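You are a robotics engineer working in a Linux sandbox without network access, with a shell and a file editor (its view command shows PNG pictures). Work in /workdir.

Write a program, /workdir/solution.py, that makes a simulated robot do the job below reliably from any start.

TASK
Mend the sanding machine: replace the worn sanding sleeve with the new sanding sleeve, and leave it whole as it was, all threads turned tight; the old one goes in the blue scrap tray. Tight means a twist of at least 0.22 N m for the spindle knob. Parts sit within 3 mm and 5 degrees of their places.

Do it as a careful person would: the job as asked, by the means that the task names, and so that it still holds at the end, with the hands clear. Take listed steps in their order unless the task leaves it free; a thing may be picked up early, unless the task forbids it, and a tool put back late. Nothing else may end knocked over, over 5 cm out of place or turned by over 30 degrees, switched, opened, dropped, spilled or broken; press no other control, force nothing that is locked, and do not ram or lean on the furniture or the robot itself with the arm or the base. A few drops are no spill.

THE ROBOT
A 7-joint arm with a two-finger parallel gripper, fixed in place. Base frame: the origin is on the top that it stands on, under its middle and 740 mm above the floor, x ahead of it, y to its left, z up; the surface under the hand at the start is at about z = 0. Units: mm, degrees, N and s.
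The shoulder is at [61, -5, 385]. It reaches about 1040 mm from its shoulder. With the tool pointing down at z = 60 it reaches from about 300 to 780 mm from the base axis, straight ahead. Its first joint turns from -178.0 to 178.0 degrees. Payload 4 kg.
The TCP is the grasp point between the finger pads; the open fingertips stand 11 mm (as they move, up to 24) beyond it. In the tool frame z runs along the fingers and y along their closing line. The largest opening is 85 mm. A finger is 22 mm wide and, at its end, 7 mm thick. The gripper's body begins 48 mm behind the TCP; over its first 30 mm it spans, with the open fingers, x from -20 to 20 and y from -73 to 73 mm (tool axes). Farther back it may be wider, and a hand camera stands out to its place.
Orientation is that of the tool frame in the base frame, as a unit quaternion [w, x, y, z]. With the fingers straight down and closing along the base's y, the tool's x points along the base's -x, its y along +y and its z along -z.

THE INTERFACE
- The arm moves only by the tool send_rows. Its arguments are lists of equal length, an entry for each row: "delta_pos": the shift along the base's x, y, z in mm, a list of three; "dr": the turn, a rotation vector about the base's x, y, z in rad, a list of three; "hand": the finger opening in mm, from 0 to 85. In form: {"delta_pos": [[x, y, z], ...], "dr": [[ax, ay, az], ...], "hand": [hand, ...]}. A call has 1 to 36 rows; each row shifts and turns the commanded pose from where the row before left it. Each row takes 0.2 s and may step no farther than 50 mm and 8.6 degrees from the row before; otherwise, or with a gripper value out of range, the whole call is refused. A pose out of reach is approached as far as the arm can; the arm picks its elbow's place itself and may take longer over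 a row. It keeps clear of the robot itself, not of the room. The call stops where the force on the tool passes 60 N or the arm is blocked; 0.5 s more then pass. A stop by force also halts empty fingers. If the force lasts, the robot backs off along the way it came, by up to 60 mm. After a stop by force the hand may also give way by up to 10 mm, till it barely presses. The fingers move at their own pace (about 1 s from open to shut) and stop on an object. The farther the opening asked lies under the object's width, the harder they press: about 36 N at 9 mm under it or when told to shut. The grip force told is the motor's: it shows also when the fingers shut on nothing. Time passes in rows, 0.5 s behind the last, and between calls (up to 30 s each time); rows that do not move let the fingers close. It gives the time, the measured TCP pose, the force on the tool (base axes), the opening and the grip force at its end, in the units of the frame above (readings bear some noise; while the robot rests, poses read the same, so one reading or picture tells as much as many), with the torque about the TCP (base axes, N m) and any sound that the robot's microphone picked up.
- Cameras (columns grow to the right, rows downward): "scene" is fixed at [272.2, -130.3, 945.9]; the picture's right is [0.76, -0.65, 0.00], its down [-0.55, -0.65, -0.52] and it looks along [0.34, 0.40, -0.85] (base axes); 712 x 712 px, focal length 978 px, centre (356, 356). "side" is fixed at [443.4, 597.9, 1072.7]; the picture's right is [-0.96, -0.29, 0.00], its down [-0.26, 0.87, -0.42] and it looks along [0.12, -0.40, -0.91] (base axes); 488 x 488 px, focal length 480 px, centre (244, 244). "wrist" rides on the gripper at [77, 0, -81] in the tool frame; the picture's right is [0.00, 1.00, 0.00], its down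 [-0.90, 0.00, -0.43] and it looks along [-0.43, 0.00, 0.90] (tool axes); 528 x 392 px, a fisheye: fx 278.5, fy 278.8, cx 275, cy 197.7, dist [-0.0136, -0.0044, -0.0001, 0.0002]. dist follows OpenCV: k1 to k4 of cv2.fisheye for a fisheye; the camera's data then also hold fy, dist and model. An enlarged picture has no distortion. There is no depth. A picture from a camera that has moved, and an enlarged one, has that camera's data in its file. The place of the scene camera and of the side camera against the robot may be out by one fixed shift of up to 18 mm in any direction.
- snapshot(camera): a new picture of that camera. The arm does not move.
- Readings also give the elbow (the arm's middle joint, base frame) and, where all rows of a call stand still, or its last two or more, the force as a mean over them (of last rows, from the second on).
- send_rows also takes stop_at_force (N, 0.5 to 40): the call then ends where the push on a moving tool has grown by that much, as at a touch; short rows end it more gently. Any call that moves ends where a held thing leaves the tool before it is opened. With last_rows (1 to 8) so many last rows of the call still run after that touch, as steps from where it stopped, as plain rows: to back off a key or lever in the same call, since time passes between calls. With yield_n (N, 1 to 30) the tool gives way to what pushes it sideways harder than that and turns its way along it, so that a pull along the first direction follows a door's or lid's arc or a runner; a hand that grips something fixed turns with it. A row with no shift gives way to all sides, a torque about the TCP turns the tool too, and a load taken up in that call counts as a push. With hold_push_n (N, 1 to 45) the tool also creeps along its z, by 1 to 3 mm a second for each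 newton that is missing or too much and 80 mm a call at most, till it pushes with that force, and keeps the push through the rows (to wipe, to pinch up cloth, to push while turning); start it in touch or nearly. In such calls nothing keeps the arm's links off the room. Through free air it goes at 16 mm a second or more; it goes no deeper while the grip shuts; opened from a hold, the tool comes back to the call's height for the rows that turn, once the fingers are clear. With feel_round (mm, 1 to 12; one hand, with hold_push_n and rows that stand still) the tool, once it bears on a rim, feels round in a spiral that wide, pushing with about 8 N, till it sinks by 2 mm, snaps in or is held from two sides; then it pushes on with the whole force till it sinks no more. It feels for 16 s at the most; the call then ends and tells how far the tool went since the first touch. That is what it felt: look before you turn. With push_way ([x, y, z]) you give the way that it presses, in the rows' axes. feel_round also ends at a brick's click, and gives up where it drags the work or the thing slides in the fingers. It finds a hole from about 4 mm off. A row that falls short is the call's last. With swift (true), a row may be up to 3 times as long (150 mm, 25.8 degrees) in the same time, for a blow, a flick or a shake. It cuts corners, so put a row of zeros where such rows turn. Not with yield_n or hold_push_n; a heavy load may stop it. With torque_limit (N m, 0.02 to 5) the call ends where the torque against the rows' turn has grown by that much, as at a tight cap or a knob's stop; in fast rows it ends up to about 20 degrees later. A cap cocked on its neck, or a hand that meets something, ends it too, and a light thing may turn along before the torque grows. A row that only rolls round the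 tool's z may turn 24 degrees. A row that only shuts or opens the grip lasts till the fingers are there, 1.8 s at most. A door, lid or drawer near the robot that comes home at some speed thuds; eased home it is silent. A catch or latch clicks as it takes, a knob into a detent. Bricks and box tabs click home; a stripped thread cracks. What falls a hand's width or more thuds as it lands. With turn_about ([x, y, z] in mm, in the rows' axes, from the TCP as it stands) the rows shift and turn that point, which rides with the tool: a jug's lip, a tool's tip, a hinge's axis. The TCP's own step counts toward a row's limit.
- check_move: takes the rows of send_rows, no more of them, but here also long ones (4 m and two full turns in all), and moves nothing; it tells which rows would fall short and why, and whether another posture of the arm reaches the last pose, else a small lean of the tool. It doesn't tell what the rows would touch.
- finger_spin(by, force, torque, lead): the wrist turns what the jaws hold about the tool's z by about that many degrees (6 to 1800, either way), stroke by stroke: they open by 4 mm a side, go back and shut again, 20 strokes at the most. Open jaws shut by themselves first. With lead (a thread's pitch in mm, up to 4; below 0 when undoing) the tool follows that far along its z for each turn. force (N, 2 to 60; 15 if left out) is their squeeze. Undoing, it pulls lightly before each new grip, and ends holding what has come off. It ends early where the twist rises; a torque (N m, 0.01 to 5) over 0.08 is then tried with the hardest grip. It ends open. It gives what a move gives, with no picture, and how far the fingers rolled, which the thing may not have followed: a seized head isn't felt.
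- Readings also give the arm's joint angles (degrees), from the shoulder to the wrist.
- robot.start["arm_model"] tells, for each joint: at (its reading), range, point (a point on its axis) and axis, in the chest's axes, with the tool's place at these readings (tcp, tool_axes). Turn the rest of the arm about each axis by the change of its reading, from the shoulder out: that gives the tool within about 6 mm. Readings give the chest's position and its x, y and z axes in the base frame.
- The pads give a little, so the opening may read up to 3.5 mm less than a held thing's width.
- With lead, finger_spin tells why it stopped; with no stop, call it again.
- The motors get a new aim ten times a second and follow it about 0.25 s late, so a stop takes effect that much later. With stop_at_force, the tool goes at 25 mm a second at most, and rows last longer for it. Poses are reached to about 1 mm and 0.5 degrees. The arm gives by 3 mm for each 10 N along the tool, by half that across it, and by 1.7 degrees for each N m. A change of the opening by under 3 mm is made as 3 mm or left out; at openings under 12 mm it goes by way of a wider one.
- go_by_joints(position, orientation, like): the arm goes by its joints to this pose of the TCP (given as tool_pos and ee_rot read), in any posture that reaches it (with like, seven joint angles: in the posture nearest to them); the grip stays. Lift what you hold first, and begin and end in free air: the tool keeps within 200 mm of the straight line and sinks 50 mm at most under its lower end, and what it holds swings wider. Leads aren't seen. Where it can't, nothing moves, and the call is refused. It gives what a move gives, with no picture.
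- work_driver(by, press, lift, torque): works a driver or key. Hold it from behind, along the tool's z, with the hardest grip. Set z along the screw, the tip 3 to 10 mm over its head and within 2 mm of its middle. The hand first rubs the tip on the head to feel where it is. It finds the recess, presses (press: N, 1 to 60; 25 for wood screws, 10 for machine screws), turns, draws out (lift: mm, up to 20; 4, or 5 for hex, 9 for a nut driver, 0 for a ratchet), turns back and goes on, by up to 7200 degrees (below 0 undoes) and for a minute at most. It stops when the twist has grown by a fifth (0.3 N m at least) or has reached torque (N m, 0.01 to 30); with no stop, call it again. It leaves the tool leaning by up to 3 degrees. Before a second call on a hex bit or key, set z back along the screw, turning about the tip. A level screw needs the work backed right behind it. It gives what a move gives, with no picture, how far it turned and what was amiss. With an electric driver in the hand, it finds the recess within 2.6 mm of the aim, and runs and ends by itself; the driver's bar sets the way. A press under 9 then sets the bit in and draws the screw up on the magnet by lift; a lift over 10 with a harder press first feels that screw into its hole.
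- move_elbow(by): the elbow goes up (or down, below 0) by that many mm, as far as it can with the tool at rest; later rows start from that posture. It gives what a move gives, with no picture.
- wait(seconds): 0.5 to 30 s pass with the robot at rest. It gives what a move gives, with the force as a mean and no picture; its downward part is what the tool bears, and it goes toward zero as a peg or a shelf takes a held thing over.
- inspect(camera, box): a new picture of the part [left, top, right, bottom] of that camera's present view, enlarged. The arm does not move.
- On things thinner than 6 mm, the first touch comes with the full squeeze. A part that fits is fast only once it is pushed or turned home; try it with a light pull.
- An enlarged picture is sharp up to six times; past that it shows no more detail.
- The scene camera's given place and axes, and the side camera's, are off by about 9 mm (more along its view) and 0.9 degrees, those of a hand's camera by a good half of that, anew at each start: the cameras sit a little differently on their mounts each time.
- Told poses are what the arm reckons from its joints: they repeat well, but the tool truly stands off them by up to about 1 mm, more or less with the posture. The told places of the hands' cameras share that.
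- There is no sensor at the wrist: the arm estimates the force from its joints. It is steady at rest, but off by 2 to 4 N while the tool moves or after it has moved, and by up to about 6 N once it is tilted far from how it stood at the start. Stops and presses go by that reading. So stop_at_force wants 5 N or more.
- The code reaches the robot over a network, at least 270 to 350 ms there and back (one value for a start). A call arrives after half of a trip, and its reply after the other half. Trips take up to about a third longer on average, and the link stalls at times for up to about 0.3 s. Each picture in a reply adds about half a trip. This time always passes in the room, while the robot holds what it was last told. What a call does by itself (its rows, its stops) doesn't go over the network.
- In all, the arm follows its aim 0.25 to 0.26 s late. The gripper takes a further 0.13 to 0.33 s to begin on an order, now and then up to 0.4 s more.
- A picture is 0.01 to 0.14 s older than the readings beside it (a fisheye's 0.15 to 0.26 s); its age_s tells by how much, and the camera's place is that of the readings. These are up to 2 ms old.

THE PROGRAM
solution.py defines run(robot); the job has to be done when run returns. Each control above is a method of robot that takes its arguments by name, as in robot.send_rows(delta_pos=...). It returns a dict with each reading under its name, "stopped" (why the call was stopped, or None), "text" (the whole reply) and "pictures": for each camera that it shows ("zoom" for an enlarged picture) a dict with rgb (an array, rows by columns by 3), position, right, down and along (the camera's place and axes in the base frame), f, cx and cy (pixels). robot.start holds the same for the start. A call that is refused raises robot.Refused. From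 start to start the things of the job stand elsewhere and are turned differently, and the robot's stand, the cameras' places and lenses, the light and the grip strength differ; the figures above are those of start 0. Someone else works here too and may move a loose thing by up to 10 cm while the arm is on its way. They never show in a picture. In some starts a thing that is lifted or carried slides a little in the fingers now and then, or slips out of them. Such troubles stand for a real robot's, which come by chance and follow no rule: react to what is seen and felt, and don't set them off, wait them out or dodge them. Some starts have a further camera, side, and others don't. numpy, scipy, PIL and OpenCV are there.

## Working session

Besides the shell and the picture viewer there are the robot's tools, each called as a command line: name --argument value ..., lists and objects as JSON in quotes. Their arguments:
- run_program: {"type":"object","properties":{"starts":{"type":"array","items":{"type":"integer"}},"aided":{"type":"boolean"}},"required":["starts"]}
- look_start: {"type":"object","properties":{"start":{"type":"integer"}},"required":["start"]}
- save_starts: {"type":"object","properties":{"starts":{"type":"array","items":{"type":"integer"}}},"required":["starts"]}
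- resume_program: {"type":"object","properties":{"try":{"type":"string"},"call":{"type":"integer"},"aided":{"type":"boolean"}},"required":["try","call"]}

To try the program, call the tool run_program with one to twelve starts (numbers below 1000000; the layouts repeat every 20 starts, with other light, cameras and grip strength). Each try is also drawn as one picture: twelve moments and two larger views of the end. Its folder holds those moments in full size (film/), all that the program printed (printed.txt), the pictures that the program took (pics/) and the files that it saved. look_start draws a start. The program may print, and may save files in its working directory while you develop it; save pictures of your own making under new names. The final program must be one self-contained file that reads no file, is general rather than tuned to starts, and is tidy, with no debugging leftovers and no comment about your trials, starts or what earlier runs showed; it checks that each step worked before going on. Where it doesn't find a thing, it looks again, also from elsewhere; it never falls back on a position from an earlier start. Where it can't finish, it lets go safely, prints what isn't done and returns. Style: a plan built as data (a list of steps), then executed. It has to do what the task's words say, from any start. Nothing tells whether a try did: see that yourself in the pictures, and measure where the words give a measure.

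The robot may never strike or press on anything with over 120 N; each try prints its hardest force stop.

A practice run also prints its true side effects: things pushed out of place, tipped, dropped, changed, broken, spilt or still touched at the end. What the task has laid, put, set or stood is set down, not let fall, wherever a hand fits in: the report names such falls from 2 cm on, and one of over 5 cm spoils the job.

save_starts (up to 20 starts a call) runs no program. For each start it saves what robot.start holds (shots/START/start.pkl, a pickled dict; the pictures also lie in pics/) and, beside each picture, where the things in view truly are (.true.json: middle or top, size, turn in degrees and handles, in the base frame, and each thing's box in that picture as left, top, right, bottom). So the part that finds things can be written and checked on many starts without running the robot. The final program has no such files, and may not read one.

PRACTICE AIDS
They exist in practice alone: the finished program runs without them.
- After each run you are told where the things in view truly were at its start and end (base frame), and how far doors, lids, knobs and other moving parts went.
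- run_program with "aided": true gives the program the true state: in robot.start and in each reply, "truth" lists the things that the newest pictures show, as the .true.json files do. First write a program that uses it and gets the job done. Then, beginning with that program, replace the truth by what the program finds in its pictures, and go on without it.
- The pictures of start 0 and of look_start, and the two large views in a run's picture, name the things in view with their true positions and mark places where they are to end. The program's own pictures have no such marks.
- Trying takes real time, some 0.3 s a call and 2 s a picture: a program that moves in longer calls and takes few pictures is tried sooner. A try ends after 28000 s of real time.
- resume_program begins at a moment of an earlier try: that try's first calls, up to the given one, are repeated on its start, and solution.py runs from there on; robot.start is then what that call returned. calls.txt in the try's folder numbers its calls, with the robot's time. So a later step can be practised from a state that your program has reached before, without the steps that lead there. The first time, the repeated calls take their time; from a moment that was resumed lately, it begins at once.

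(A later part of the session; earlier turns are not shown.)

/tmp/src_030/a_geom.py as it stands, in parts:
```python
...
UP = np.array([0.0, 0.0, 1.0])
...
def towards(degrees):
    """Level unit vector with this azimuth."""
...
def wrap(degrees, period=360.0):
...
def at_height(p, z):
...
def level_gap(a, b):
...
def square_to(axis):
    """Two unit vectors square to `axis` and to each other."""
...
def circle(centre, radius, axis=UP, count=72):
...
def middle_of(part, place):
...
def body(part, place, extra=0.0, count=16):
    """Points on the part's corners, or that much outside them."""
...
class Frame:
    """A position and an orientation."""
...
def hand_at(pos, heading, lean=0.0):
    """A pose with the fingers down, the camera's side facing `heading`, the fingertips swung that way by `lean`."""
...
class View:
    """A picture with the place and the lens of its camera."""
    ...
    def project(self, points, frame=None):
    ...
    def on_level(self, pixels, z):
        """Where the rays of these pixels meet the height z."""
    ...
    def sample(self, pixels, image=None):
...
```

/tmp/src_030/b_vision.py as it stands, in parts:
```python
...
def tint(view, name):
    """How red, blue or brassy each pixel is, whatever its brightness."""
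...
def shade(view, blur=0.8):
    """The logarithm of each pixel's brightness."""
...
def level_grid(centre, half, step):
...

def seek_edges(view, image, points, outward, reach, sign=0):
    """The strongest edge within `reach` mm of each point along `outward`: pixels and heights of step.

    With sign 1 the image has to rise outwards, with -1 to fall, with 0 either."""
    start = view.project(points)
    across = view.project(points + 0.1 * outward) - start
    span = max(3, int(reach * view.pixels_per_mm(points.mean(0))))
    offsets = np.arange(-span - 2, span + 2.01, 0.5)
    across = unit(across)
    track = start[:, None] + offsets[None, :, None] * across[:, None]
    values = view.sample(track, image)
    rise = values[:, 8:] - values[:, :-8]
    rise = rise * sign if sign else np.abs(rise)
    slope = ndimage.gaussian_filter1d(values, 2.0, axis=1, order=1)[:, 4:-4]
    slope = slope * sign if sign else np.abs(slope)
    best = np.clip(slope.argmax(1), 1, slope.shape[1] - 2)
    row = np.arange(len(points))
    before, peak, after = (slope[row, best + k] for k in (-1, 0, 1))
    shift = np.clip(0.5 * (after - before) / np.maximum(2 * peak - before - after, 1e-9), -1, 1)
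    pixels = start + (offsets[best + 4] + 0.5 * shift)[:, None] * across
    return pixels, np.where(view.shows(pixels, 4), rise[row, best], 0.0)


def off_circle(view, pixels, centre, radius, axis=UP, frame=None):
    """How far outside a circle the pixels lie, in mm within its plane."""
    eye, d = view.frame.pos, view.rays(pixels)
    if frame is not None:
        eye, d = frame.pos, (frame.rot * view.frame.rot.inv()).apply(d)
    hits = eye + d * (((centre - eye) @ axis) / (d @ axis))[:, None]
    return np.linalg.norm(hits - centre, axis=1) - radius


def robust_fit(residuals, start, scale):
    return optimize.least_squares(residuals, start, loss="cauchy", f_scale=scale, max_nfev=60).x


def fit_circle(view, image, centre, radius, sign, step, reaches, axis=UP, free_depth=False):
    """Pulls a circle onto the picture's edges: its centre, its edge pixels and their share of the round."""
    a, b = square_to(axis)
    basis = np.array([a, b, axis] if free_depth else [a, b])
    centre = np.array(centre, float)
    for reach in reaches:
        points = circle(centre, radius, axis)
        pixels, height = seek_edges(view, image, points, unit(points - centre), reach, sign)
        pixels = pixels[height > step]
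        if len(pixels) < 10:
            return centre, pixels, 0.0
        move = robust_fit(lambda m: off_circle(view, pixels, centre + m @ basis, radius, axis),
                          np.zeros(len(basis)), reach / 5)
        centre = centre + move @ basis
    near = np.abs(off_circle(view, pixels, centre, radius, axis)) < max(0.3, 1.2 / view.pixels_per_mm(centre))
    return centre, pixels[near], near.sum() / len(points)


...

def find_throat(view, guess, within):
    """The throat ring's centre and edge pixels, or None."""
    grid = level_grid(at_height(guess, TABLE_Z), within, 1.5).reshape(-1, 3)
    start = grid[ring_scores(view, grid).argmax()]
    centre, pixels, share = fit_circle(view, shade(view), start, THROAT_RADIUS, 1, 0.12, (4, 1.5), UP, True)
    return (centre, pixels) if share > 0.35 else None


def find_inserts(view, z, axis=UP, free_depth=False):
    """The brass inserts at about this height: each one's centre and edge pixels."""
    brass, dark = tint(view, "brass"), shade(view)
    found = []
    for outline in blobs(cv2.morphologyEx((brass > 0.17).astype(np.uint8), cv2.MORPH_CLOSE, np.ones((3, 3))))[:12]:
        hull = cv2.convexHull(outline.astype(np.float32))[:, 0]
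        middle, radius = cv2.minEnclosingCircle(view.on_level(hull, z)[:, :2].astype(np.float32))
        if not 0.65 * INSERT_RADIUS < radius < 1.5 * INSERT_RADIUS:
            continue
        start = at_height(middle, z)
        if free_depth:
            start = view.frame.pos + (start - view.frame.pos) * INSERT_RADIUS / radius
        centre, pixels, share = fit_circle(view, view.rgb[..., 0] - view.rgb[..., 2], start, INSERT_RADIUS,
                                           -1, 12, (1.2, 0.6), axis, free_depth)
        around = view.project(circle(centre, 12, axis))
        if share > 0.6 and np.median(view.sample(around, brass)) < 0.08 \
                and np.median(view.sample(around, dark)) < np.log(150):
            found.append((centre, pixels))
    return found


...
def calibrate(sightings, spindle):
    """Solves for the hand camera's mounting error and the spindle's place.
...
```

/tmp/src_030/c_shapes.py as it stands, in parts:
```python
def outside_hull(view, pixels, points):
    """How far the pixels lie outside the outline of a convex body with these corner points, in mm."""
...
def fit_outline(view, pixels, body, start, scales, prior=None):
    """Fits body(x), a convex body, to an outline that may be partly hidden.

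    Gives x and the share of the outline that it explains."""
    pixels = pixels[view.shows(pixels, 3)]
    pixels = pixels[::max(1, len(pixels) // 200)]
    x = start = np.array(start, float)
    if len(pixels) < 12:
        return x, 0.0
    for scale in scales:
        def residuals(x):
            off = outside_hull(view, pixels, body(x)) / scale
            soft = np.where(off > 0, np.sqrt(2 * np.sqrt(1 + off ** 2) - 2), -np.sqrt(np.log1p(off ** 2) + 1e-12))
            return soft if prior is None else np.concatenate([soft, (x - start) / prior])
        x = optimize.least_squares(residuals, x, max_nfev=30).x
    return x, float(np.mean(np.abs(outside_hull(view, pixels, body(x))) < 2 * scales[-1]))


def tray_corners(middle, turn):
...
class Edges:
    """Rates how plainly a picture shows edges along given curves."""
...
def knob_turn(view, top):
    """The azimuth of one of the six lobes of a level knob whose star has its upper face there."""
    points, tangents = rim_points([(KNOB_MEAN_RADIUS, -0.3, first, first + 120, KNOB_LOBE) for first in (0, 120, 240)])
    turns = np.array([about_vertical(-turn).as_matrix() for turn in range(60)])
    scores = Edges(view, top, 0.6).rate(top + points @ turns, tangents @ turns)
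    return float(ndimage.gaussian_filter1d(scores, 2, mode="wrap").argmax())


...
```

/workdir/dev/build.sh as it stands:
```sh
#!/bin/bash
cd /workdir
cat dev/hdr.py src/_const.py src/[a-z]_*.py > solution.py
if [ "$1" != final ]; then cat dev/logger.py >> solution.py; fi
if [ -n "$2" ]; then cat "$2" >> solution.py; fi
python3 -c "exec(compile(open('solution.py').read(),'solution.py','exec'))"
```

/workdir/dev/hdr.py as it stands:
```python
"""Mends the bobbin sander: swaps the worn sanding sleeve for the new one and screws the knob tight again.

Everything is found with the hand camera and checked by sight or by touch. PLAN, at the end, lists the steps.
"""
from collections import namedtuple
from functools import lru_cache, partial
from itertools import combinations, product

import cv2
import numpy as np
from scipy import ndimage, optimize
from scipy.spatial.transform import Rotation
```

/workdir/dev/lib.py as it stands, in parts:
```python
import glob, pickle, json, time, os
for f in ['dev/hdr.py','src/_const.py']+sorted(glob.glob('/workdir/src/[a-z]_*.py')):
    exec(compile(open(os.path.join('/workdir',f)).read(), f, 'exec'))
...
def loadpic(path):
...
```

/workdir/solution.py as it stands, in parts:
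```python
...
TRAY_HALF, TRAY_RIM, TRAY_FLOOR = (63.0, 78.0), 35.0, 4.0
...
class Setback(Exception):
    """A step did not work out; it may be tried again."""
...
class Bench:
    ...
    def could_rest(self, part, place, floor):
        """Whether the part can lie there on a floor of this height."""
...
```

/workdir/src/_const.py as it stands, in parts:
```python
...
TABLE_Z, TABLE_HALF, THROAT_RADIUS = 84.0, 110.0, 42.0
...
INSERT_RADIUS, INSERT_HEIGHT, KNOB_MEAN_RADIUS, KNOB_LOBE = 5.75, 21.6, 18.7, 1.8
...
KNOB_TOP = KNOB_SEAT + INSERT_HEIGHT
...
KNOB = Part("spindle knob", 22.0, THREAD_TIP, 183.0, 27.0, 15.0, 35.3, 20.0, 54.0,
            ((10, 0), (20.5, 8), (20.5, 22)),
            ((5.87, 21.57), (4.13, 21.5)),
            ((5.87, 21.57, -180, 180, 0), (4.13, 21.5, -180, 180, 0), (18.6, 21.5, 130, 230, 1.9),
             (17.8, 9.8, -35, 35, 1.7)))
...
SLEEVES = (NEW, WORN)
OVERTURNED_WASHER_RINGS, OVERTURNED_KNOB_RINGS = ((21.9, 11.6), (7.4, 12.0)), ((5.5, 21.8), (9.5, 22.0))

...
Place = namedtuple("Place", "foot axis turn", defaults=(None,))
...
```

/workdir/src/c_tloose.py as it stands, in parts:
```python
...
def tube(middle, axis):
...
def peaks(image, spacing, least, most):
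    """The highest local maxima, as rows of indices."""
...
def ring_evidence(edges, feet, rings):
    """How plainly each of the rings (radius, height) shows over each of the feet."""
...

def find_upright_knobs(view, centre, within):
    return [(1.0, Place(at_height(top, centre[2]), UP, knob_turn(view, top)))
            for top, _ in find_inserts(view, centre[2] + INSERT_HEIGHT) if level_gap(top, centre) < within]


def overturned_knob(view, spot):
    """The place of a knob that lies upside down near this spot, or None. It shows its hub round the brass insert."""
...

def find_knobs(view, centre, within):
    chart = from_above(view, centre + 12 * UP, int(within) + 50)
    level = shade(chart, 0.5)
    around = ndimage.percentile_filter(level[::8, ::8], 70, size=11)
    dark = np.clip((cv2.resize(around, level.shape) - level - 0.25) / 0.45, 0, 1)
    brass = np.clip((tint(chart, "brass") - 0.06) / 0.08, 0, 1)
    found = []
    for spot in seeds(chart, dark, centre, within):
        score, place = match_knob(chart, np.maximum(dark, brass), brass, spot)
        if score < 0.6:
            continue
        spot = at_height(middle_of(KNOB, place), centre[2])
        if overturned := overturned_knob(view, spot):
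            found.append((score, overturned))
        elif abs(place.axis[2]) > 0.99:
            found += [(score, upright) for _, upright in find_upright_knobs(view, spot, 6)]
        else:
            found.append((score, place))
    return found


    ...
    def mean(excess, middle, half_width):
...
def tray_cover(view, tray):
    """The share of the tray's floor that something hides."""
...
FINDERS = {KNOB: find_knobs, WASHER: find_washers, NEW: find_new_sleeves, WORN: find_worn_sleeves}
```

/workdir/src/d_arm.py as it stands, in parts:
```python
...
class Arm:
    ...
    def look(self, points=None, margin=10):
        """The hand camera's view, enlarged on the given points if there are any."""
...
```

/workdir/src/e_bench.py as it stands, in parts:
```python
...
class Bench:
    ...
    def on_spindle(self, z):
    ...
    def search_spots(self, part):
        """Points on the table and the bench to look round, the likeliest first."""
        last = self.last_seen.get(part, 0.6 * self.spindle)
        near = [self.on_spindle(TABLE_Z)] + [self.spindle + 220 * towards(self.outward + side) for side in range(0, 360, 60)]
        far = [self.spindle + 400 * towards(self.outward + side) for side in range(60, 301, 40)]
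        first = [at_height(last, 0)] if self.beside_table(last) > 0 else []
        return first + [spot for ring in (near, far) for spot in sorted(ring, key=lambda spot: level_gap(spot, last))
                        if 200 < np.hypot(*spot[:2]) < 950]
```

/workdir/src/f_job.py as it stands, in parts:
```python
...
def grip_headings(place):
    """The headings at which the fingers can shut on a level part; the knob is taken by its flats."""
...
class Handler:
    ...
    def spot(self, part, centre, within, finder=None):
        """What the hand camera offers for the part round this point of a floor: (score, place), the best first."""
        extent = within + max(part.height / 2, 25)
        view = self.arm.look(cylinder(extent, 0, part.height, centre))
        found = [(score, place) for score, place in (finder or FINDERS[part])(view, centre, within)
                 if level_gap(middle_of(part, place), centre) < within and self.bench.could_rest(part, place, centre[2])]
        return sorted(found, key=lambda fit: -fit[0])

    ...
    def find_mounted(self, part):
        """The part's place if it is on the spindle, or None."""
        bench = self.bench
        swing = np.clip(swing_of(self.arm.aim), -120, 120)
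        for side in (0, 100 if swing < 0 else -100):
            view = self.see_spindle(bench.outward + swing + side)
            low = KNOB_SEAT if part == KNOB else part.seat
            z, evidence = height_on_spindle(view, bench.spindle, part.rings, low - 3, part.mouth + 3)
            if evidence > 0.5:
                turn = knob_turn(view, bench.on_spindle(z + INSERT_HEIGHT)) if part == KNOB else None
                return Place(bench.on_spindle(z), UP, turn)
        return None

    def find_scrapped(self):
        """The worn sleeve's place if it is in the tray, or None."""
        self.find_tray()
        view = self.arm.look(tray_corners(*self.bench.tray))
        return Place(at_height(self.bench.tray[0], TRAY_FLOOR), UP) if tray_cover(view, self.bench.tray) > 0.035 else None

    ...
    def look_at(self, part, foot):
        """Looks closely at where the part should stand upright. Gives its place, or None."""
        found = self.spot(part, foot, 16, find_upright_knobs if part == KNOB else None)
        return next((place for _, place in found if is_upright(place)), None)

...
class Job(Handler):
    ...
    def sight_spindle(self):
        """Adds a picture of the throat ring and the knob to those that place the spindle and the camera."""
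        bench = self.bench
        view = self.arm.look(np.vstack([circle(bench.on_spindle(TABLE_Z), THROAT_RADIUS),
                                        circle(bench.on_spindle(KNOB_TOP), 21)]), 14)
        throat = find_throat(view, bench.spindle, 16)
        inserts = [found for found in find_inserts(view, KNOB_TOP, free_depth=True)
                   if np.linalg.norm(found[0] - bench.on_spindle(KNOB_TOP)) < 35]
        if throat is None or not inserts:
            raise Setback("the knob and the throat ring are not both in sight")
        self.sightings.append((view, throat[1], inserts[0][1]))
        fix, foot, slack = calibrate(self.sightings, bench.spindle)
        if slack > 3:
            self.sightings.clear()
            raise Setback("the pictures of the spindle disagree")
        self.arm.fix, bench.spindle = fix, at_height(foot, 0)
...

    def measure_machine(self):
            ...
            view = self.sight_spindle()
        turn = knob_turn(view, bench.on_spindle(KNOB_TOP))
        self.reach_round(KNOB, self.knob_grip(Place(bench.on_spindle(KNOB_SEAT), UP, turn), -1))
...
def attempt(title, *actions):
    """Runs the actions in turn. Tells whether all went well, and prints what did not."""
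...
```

View /tmp/a.png

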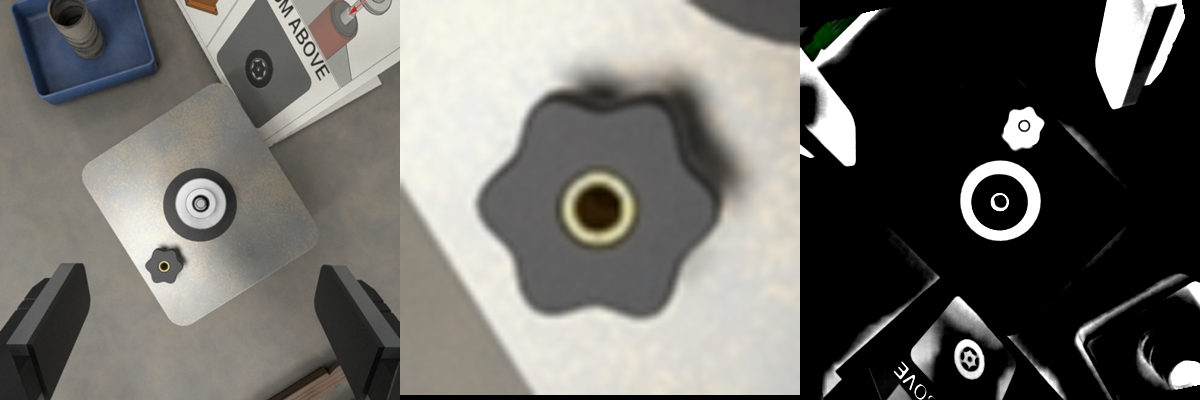

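```bash
cd /workdir && cp -r src /tmp/src_033 && python3 - <<'E'
def sub(path, old, new):
    s=open(path).read(); assert s.count(old)==1,(path,old,s.count(old)); open(path,'w').write(s.replace(old,new))
s=open('src/c_tloose.py').read()
a=s.index('def find_upright_knobs'); b=s.index('def find_knobs')
s=s[:a]+'''def find_level_knobs(view, centre, within):
    """A knob that lies flat shows its insert in the middle of the star; upside down, also the hub round the insert."""
    edges, brass = Edges(view, centre, 0.25), tint(view, "brass")
    foot = centre
    for half, step in ((within, 0.5), (0.6, 0.1)):
        near = level_grid(foot, half, step).reshape(-1, 3)
        rings = ring_evidence(edges, near, KNOB.rings + (OVERTURNED_HUB_RING,))
        gold = view.sample(view.project(near[:, None] + circle(INSERT_HEIGHT * UP, 5, count=16)), brass).mean(1)
        best = (rings[:, :2].mean(1) + 4 * gold).argmax()
        foot = near[best]
    overturned = rings[best, 2] > 0.25
    turn, star = knob_turn(view, foot + (13 if overturned else INSERT_HEIGHT) * UP)
    if gold[best] < 0.04 or star < 0.36:
        return []
    return [(star, Place(foot + KNOB.height * UP, -UP, turn) if overturned else Place(foot, UP, turn))]


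'''+s[b:]
open('src/c_tloose.py','w').write(s)
sub('src/c_tloose.py','''        if score < 0.6:
            continue
        spot = at_height(middle_of(KNOB, place), centre[2])
        if overturned := overturned_knob(view, spot):
            found.append((score, overturned))
        elif abs(place.axis[2]) > 0.99:
            found += [(score, upright) for _, upright in find_upright_knobs(view, spot, 6)]
        else:
            found.append((score, place))
''','''        if score > 0.6 and (level := find_level_knobs(view, at_height(middle_of(KNOB, place), centre[2]), 12)):
            found.append((score + 0.2, level[0][1]))
        elif score > 0.7 and abs(place.axis[2]) < 0.99:
            found.append((score, place))
''')
sub('src/_const.py','OVERTURNED_WASHER_RINGS, OVERTURNED_KNOB_RINGS = ((21.9, 11.6), (7.4, 12.0)), ((5.5, 21.8), (9.5, 22.0))','OVERTURNED_WASHER_RINGS, OVERTURNED_HUB_RING = ((21.9, 11.6), (7.4, 12.0)), (9.5, 22.0)')
sub('src/c_shapes.py','''    """The azimuth of one of the six lobes of a level knob whose star has its upper face there."""''','''    """The azimuth of one of the six lobes of a level knob whose star has its upper face there, and the evidence."""''')
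sub('src/c_shapes.py','''    return float(ndimage.gaussian_filter1d(scores, 2, mode="wrap").argmax())''','''    return float(ndimage.gaussian_filter1d(scores, 2, mode="wrap").argmax()), float(scores.max())''')
sub('src/f_job.py','knob_turn(view, bench.on_spindle(z + INSERT_HEIGHT)) if','knob_turn(view, bench.on_spindle(z + INSERT_HEIGHT))[0] if')
sub('src/f_job.py','turn = knob_turn(view, bench.on_spindle(KNOB_TOP))','turn, _ = knob_turn(view, bench.on_spindle(KNOB_TOP))')
sub('src/f_job.py','find_upright_knobs if part','find_level_knobs if part')
sub('src/e_bench.py','''        near = [self.on_spindle(TABLE_Z)] + [self.spindle + 220 * towards(self.outward + side) for side in range(0, 360, 60)]
''','''        near = [self.on_spindle(TABLE_Z) + aside * towards(self.outward + 90) for aside in (-60, 0, 60)]
        near += [self.spindle + 220 * towards(self.outward + side) for side in range(0, 360, 60)]
''')
E
cat >> dev/lib.py <<'E'
import re, ast
def loadinsp(run):
    """(call line, following '=' lines, view) for each inspect call of a run, with the final camera fix."""
    L=open(run+'/log.txt').read().split('\n'); cal=[l for l in L if '= calibrate' in l]
    if not cal: return []
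    c=ast.literal_eval(cal[-1].split('calibrate ')[1]); fix=Frame(c[0][0],Rotation.from_rotvec(c[0][1],degrees=True))
    idx=[i for i,l in enumerate(L) if re.match(r'\d+ insp',l)]; pics=sorted(glob.glob(run+'/pics/*_zoom.png'),key=lambda p:int(p.split('/')[-1].split('_')[0]))
    out=[]
    for i,p in zip(idx,pics):
        res=[]
        for l in L[i+1:]:
            if not l.startswith(' '): break
            if l.startswith('    ='): res.append(l.strip())
        out.append((L[i],res,p,fix,np.array(c[1])))
    return out
E
cat > /tmp/v3.py <<'E'
exec(open('/workdir/dev/lib.py').read())
rows=[]
for run in sorted(glob.glob('runs/029_*')+glob.glob('runs/03[023]_*')):
    for line,res,p,fix,S in loadinsp(run):
        if 'look_at' not in line or not res: continue
        r=ast.literal_eval(res[0].split('spot ')[1])
        if not r or r[0][1][2] is None: continue
        foot=np.array(r[0][1][0]); v=View(loadpic(p),fix); t0=time.time()
        R=find_level_knobs(v,foot+[4,-3,0],16)
        if not R: print('MISS',p); continue
        rows.append((level_gap(R[0][1].foot,foot),R[0][0],abs(wrap(R[0][1].turn-r[0][1][2],60)),R[0][1].axis[2],time.time()-t0))
        if rows[-1][0]>0.6 or rows[-1][3]<0: print(p,rows[-1])
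rows=np.array(rows); print(len(rows),rows.min(0),np.median(rows,0),rows.max(0))
for name,tilt,d,c in sorted(pickle.load(open('dev/knobcases.pkl','rb')),key=lambda q:q[1]):
    v=View.__new__(View); v.__dict__=d; v.frame=Frame(d['frame'][0],Rotation.from_rotvec(d['frame'][1]))
    R=find_level_knobs(v,c+[3,-4,0],12); print(name,tilt,[(round(s,2),round(level_gap(p.foot,c),1),int(p.axis[2])) for s,p in R],end=' | ')
fix=Frame([-2.01, 1.83, 1.63],Rotation.from_rotvec([-0.21, -0.45, -0.12],degrees=True))
print(find_knobs(View(loadpic(f'runs/033_start120/pics/202_zoom.png'),fix),np.array([594,127,84.]),150))
E
python3 /tmp/v3.py
```

```text
106 [0.   0.56 0.   1.   0.09] [0.1  0.73 0.   1.   0.09] [0.32 0.8  5.5  1.   0.13]
81z0 0 [(0.72, 0.8, 1)] | 81z1 0 [(0.67, 0.9, 1)] | 81z2 0 [] | 81sb 0 [(0.82, 0.5, 1)] | 73z0 48 [] | 73z1 48 [] | 73z3 48 [] | 73sb 48 [] | 77z0 48 [] | 77z1 48 [] | 77z2 48 [] | 77sb 48 [] | 79z0 90 [] | 79z1 90 [] | 79z3 90 [] | 79sb 90 [] | 83z0 90 [] | 83z1 90 [] | 83z3 90 [] | 83sb 90 [] | 80z0 180 [] | 80z1 180 [(0.55, 2.0, -1)] | 80z3 180 [(0.46, 2.1, -1)] | 80sb 180 [(0.67, 1.4, -1)] | 82z0 180 [(0.69, 0.5, -1)] | 82z1 180 [(0.83, 0.6, -1)] | 82z2 180 [] | 82z3 180 [] | 82sb 180 [(0.87, 0.5, -1)] | 202 180 [(0.49, 1.7, -1)] | 204 180 [(0.53, 1.0, -1)] | 206 180 [(0.49, 0.8, -1)] | 223 180 [(0.72, 0.8, -1)] | 225 180 [(0.65, 1.0, -1)] | [(1.224155855178833, Place(foot=array([521.41, 150.03,  84.  ]), axis=array([0., 0., 1.]), turn=40.0))]
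```

```bash
cd /workdir && cat > /tmp/v4.py <<'E'
exec(open('/workdir/dev/lib.py').read())
rows=[]
for run in sorted(glob.glob('runs/02[189]_*')+glob.glob('runs/03[023]_*')):
    for line,res,p,fix,S in loadinsp(run):
        if 'sight_spindle' not in line: continue
        v=View(loadpic(p),fix); top=at_height(S,KNOB_TOP); br=tint(v,'brass')
        ring=v.sample(v.project(np.array([circle(top,r) for r in (4.3,4.7,5.1,5.5)])),br).max(0)
        c,px,share=fit_circle(v, v.rgb[..., 0] - v.rgb[..., 2], top, INSERT_RADIUS,-1, 12, (1.2, 0.6), UP, True)
        _,_,ts=fit_circle(v, shade(v), at_height(S,TABLE_Z), THROAT_RADIUS, 1, 0.12, (4, 1.5), UP, True)
        around=v.project(circle(top,12))
        rows.append((np.percentile(ring,10),np.median(ring),share,ts,np.median(v.sample(around,br)),np.exp(np.median(v.sample(around,shade(v)))),p))
A=np.array([r[:6] for r in rows]); print(len(A)); print(np.percentile(A,[0,1,5,50,95,99,100],axis=0))
for r in sorted(rows)[:3]+sorted(rows,key=lambda r:-r[5])[:2]: print(np.array(r[:6]),r[6])
E
python3 /tmp/v4.py
```

```text
270
[[ 0.27  0.3   0.83  0.64 -0.05 39.72]
 [ 0.29  0.31  0.87  0.71 -0.05 43.32]
 [ 0.3   0.32  0.94  0.72 -0.04 46.3 ]
 [ 0.31  0.33  1.    0.74 -0.03 58.85]
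 [ 0.32  0.34  1.    0.76 -0.02 86.11]
 [ 0.33  0.34  1.    0.79 -0.02 93.64]
 [ 0.33  0.35  1.    0.79 -0.02 97.08]]
[ 0.27  0.3   1.    0.74 -0.03 76.07] runs/030_start101/pics/007_zoom.png
[ 0.28  0.33  1.    0.74 -0.02 92.68] runs/021_start71/pics/007_zoom.png
[ 0.29  0.33  1.    0.74 -0.02 91.51] runs/033_start122/pics/007_zoom.png
[ 0.32  0.33  1.    0.76 -0.03 97.08] runs/021_start61/pics/007_zoom.png
[ 0.29  0.34  1.    0.75 -0.03 97.02] runs/032_start207/pics/007_zoom.png
```

```bash
cd /workdir && dev/build.sh final && python3 - <<'E'
import ast,re
s=open('solution.py').read(); t=ast.parse(s)
names=[n.name for n in ast.walk(t) if isinstance(n,(ast.FunctionDef,ast.ClassDef))]+[x.id for n in t.body if isinstance(n,ast.Assign) for x in ast.walk(n.targets[0]) if isinstance(x,ast.Name)]
print('unused',[n for n in set(names) if len(re.findall(r'\b'+n+r'\b',s))<2 and not n.startswith('__')])
for f in [n for n in ast.walk(t) if isinstance(n,ast.FunctionDef)]:
    src=ast.get_source_segment(s,f)
    for a in f.args.args:
        if a.arg!='self' and len(re.findall(r'\b'+a.arg+r'\b',src))<2: print('arg',f.name,a.arg)
    for x in {x.id for x in ast.walk(f) if isinstance(x,ast.Name) and isinstance(x.ctx,ast.Store)}:
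        if x!='_' and len(re.findall(r'\b'+x+r'\b',src))<2: print('var',f.name,x)
L=s.split('\n'); print(len(L))
for i,l in enumerate(L):
    if len(l)>120: print(i+1,len(l),l.strip()[:150])
    if re.match(r'(def |class |@|# ---)',l) and not L[i-1].startswith(('@','#')):
        k=0
        while L[i-1-k]=='': k+=1
        if k!=2 and not L[i-1-k].startswith('#'): print('blank',i+1,k,l[:40])
E
grep -n 'find_inserts(\|fit_circle(\|off_circle(' solution.py | cut -c1-150
```

```text
unused ['run']
1612
155 123 return np.linalg.norm(self.pos - other.pos) < mm and np.degrees((self.rot * other.rot.inv()).magnitude()) < degrees
549 121 """Finds a held part by its edges, near the place `in_hand` in the tool's frame: its place there and the evidence."""
blank 590 4 # --------------------------------------
625 121 spots = [at_height(chart.on_level(pixel[::-1], centre[2] + 18), centre[2]) for pixel in peaks(patches, 18, 0.15, 16)]
765 121 x, share = fit_outline(view, outline, lambda x: tube(at_height(x, z), towards(x[2])), [*start, turn], scales)
889 125 options.append((np.linalg.norm(got - t * way), Frame(a.pos + t * shift, Rotation.from_rotvec(t * turn) * a.rot)))
1098 121 if level_gap(middle_of(part, place), centre) < within and self.bench.could_rest(part, place, centre[2])]
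1138 122 return Place(at_height(self.bench.tray[0], TRAY_FLOOR), UP) if tray_cover(view, self.bench.tray) > 0.035 else None
1269 127 grip = min((hand_at(place.foot + part.grip * UP, heading, lean) for heading in grip_headings(place) for lean in leans),
1607 125 if not (attempt(step.title, action) or any(attempt(step.title, job.recover, action) for _ in range(step.tries - 1))):
309:def off_circle(view, pixels, centre, radius, axis=UP, frame=None):
322:def fit_circle(view, image, centre, radius, sign, step, reaches, axis=UP, free_depth=False):
333:        move = robust_fit(lambda m: off_circle(view, pixels, centre + m @ basis, radius, axis),
336:    near = np.abs(off_circle(view, pixels, centre, radius, axis)) < max(0.3, 1.2 / view.pixels_per_mm(centre))
373:    centre, pixels, share = fit_circle(view, shade(view), start, THROAT_RADIUS, 1, 0.12, (4, 1.5), UP, True)
377:def find_inserts(view, z, axis=UP, free_depth=False):
389:        centre, pixels, share = fit_circle(view, view.rgb[..., 0] - view.rgb[..., 2], start, INSERT_RADIUS,
426:                off = off_circle(view, pixels, foot + z * UP, radius, frame=frame)
1339:        inserts = [found for found in find_inserts(view, KNOB_TOP, free_depth=True)
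1515:        throat, _, share = fit_circle(view, shade(view), bench.on_spindle(TABLE_Z), THROAT_RADIUS, 1, 0.12, (3, 1.2))
```

```bash
cd /workdir && python3 - <<'E'
def sub(path, old, new):
    s=open(path).read(); assert s.count(old)==1,(path,old,s.count(old)); open(path,'w').write(s.replace(old,new))
V='src/b_vision.py'
sub(V,'''def off_circle(view, pixels, centre, radius, axis=UP, frame=None):
    """How far outside a circle the pixels lie, in mm within its plane."""''','''def off_circle(view, pixels, centre, radius, frame=None):
    """How far outside a level circle the pixels lie, in mm within its plane."""''')
sub(V,'''    hits = eye + d * (((centre - eye) @ axis) / (d @ axis))[:, None]''','''    hits = eye + d * (centre[2] - eye[2]) / d[:, 2:]''')
sub(V,'''def robust_fit(residuals, start, scale):
    return optimize.least_squares(residuals, start, loss="cauchy", f_scale=scale, max_nfev=60).x


def fit_circle(view, image, centre, radius, sign, step, reaches, axis=UP, free_depth=False):
    """Pulls a circle onto the picture's edges: its centre, its edge pixels and their share of the round."""
    a, b = square_to(axis)
    basis = np.array([a, b, axis] if free_depth else [a, b])
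''','''def fit_circle(view, image, centre, radius, sign, step, reaches, free_height=False):
    """Pulls a level circle onto the picture's edges: its centre, its edge pixels and their share of the round."""
    basis = np.eye(3 if free_height else 2, 3)
''')
sub(V,'points = circle(centre, radius, axis)\n','points = circle(centre, radius)\n')
sub(V,'''        move = robust_fit(lambda m: off_circle(view, pixels, centre + m @ basis, radius, axis),
                          np.zeros(len(basis)), reach / 5)
''','''        move = optimize.least_squares(lambda m: off_circle(view, pixels, centre + m @ basis, radius),
                                      np.zeros(len(basis)), loss="cauchy", f_scale=reach / 5, max_nfev=60).x
''')
sub(V,'off_circle(view, pixels, centre, radius, axis)) <','off_circle(view, pixels, centre, radius)) <')
sub(V,'(4, 1.5), UP, True)','(4, 1.5), free_height=True)')
sub(V,'''def find_inserts(view, z, axis=UP, free_depth=False):
    """The brass inserts at about this height: each one's centre and edge pixels."""
    brass, dark = tint(view, "brass"), shade(view)
    found = []
''','''def find_insert(view, guess):
    """The edge pixels of the knob's brass insert near this point, or None."""
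    brass, dark = tint(view, "brass"), shade(view)
''')
sub(V,'view.on_level(hull, z)[:, :2]','view.on_level(hull, guess[2])[:, :2]')
sub(V,'''        start = at_height(middle, z)
        if free_depth:
            start = view.frame.pos + (start - view.frame.pos) * INSERT_RADIUS / radius
''','''        start = view.frame.pos + (at_height(middle, guess[2]) - view.frame.pos) * INSERT_RADIUS / radius
''')
sub(V,'''                                           -1, 12, (1.2, 0.6), axis, free_depth)
        around = view.project(circle(centre, 12, axis))
        if share > 0.6 and np.median(view.sample(around, brass)) < 0.08 \\
                and np.median(view.sample(around, dark)) < np.log(150):
            found.append((centre, pixels))
    return found
''','''                                           -1, 12, (1.2, 0.6), free_height=True)
        around = view.project(circle(centre, 12))
        in_knob = np.median(view.sample(around, brass)) < 0.08 and np.median(view.sample(around, dark)) < np.log(150)
        if share > 0.6 and in_knob and np.linalg.norm(centre - guess) < 35:
            return pixels
    return None
''')
sub(V,'''    """The throat ring's centre and edge pixels, or None."""''','''    """The edge pixels of the throat ring near this point, or None."""''')
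sub(V,'''    centre, pixels, share = fit_circle(view, shade(view), start, THROAT_RADIUS''','''    _, pixels, share = fit_circle(view, shade(view), start, THROAT_RADIUS''')
sub(V,'return (centre, pixels) if share > 0.35 else None','return pixels if share > 0.35 else None')
sub(V,'def find_throat(view, guess, within):','def find_throat(view, guess):')
sub(V,'at_height(guess, TABLE_Z), within, 1.5)','at_height(guess, TABLE_Z), 16, 1.5)')
sub(V,'''def seek_edges(view, image, points, outward, reach, sign=0):''','''def seek_edges(view, image, points, outward, reach, sign):''')
sub(V,'''    With sign 1 the image has to rise outwards, with -1 to fall, with 0 either."""''','''    With sign 1 the image has to rise outwards, with -1 to fall."""''')
sub(V,'''    values = view.sample(track, image)
    rise = values[:, 8:] - values[:, :-8]
    rise = rise * sign if sign else np.abs(rise)
''','''    values = sign * view.sample(track, image)
    rise = values[:, 8:] - values[:, :-8]
''')
sub(V,'''    slope = slope * sign if sign else np.abs(slope)
''','')
J='src/f_job.py'
sub(J,'''        throat = find_throat(view, bench.spindle, 16)
        inserts = [found for found in find_inserts(view, KNOB_TOP, free_depth=True)
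                   if np.linalg.norm(found[0] - bench.on_spindle(KNOB_TOP)) < 35]
        if throat is None or not inserts:
            raise Setback("the knob and the throat ring are not both in sight")
        self.sightings.append((view, throat[1], inserts[0][1]))
''','''        throat, insert = find_throat(view, bench.spindle), find_insert(view, bench.on_spindle(KNOB_TOP))
        if throat is None or insert is None:
            raise Setback("the knob and the throat ring are not both in sight")
        self.sightings.append((view, throat, insert))
''')
sub('src/a_geom.py','''        return np.linalg.norm(self.pos - other.pos) < mm and np.degrees((self.rot * other.rot.inv()).magnitude()) < degrees
''','''        turn = np.degrees((self.rot * other.rot.inv()).magnitude())
        return np.linalg.norm(self.pos - other.pos) < mm and turn < degrees
''')
sub('src/c_shapes.py','''"""Finds a held part by its edges, near the place `in_hand` in the tool's frame: its place there and the evidence."""''','''"""Finds a held part by its edges, near `in_hand` in the tool's frame. Gives its place there and the evidence."""''')
s=open('src/c_shapes.py').read().rstrip('\n')+'\n'; open('src/c_shapes.py','w').write(s)
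T='src/c_tloose.py'
sub(T,'''    spots = [at_height(chart.on_level(pixel[::-1], centre[2] + 18), centre[2]) for pixel in peaks(patches, 18, 0.15, 16)]
    return [spot for spot in spots if level_gap(spot, centre) < within + 10]''','''    spots = [chart.on_level(pixel[::-1], centre[2] + 18) for pixel in peaks(patches, 18, 0.15, 16)]
    return [at_height(spot, centre[2]) for spot in spots if level_gap(spot, centre) < within + 10]''')
sub(T,'''            x, share = fit_outline(view, outline, lambda x: tube(at_height(x, z), towards(x[2])), [*start, turn], scales)''','''            x, share = fit_outline(view, outline, lambda x: tube(at_height(x, z), towards(x[2])),
                                   [*start, turn], scales)''')
sub('src/d_arm.py','''            options.append((np.linalg.norm(got - t * way), Frame(a.pos + t * shift, Rotation.from_rotvec(t * turn) * a.rot)))''','''            pose = Frame(a.pos + t * shift, Rotation.from_rotvec(t * turn) * a.rot)
            options.append((np.linalg.norm(got - t * way), pose))''')
sub(J,'''        found = [(score, place) for score, place in (finder or FINDERS[part])(view, centre, within)
                 if level_gap(middle_of(part, place), centre) < within and self.bench.could_rest(part, place, centre[2])]''','''        found = [(score, place) for score, place in (finder or FINDERS[part])(view, centre, within)
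                 if level_gap(middle_of(part, place), centre) < within
                 and self.bench.could_rest(part, place, centre[2])]''')
sub(J,'''        view = self.arm.look(tray_corners(*self.bench.tray))
        return Place(at_height(self.bench.tray[0], TRAY_FLOOR), UP) if tray_cover(view, self.bench.tray) > 0.035 else None''','''        tray = self.bench.tray
        view = self.arm.look(tray_corners(*tray))
        return Place(at_height(tray[0], TRAY_FLOOR), UP) if tray_cover(view, tray) > 0.035 else None''')
sub(J,'''        grip = min((hand_at(place.foot + part.grip * UP, heading, lean) for heading in grip_headings(place) for lean in leans),''','''        grip = min((hand_at(place.foot + part.grip * UP, *angles) for angles in product(grip_headings(place), leans)),''')
sub(J,'''        if not (attempt(step.title, action) or any(attempt(step.title, job.recover, action) for _ in range(step.tries - 1))):
            any(attempt("let go", job.withdraw) for _ in range(3))
''','''        tries = [[action]] + [[job.recover, action]] * (step.tries - 1)
        if not any(attempt(step.title, *actions) for actions in tries):
            for _ in range(3):
                if attempt("let go", job.withdraw):
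                    break
''')
E
grep -n 'prior' src/*.py; dev/build.sh final; awk 'length>120' solution.py; cat > /tmp/v5.py <<'E'
exec(open('/workdir/dev/lib.py').read())
for run in sorted(glob.glob('runs/032_*'))[:6]:
    sg=[]
    for line,res,p,fix,S in loadinsp(run):
        if 'sight_spindle' in line:
            v=View(loadpic(p),fix); sg.append((v,find_throat(v,S),find_insert(v,at_height(S,KNOB_TOP))))
    f,foot,sl=calibrate(sg,S); print(foot-S,f.pos-fix.pos,round(sl,2))
E
python3 /tmp/v5.py
```

```text
src/c_shapes.py:13:def fit_outline(view, pixels, body, start, scales, prior=None):
src/c_shapes.py:26:            return soft if prior is None else np.concatenate([soft, (x - start) / prior])
[-0.  0. -0.] [-0.    0.02  0.03] 0.25
[0. 0. 0.] [ 0.01 -0.    0.  ] 0.23
[ 0.  0. -0.] [0.   0.01 0.01] 0.52
[-0.  0.  0.] [ 0.  0. -0.] 0.47
[0. 0. 0.] [0.02 0.01 0.02] 0.21
[ 0.01  0.   -0.  ] [-0.01  0.05  0.05] 0.35
```

```bash
cd /workdir && python3 - <<'E'
def sub(path, old, new):
    s=open(path).read(); assert s.count(old)==1,(path,old,s.count(old)); open(path,'w').write(s.replace(old,new))
C='src/c_shapes.py'
sub(C,'''def fit_outline(view, pixels, body, start, scales, prior=None):
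    """Fits body(x), a convex body,''','''def fit_outline(view, pixels, shape, start, scales):
    """Fits shape(x), the corners of a convex body,''')
sub(C,'x = start = np.array(start, float)','x = np.array(start, float)')
sub(C,'''            off = outside_hull(view, pixels, body(x)) / scale
            soft = np.where(off > 0, np.sqrt(2 * np.sqrt(1 + off ** 2) - 2), -np.sqrt(np.log1p(off ** 2) + 1e-12))
            return soft if prior is None else np.concatenate([soft, (x - start) / prior])
''','''            off = outside_hull(view, pixels, shape(x)) / scale
            return np.where(off > 0, np.sqrt(2 * np.sqrt(1 + off ** 2) - 2), -np.sqrt(np.log1p(off ** 2) + 1e-12))
''')
sub(C,'outside_hull(view, pixels, body(x))) <','outside_hull(view, pixels, shape(x))) <')
E
python3 dev/t10.py n | cut -c1-120 | head -3; dev/build.sh dev; cat > dev/sum.sh <<'E'
#!/bin/bash
# usage: sum.sh 034  -> snug twists | sleeve grips | feel_rounds | sounds
for d in /workdir/runs/$1_*; do echo "${d##*start} $(grep '= snug' $d/log.txt | awk '{print $3}' | tr '\n' ' ')|$(grep -E 'grip<close_on' $d/log.txt | grep -E ' o4[1-3]\.' | grep -oE ' g[0-9.]+' | tr -d '\n') | fr$(grep -c feel_round $d/log.txt) | s$(grep -c '= confirm' $d/log.txt) | $(grep -o 'heard: [a-z]*' $d/log.txt | tr '\n' ' ')"; done
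E
chmod +x dev/sum.sh
```

```text
73 90@84 |z0 0.85 e1 t90 |w1 0.80 e1 t90 |z1 0.91 e1 t90 |z2 MISS |z3 - |ne 0.94 e1 t90 0s
77 90@0 |z0 0.56 e2 t90 |w1 0.95 e1 t90 |z1 0.95 e2 t90 |z2 - |z3 0.95 e1 t90 |ne 0.95 e0 t90 0s
79 0@84 |z0 0.98 e1 t0 |w1 0.70 e3 t0 |z1 0.90 e2 t0 |z2 - |z3 0.57 e3 t0 |ne 1.00 e1 t0 0s
```

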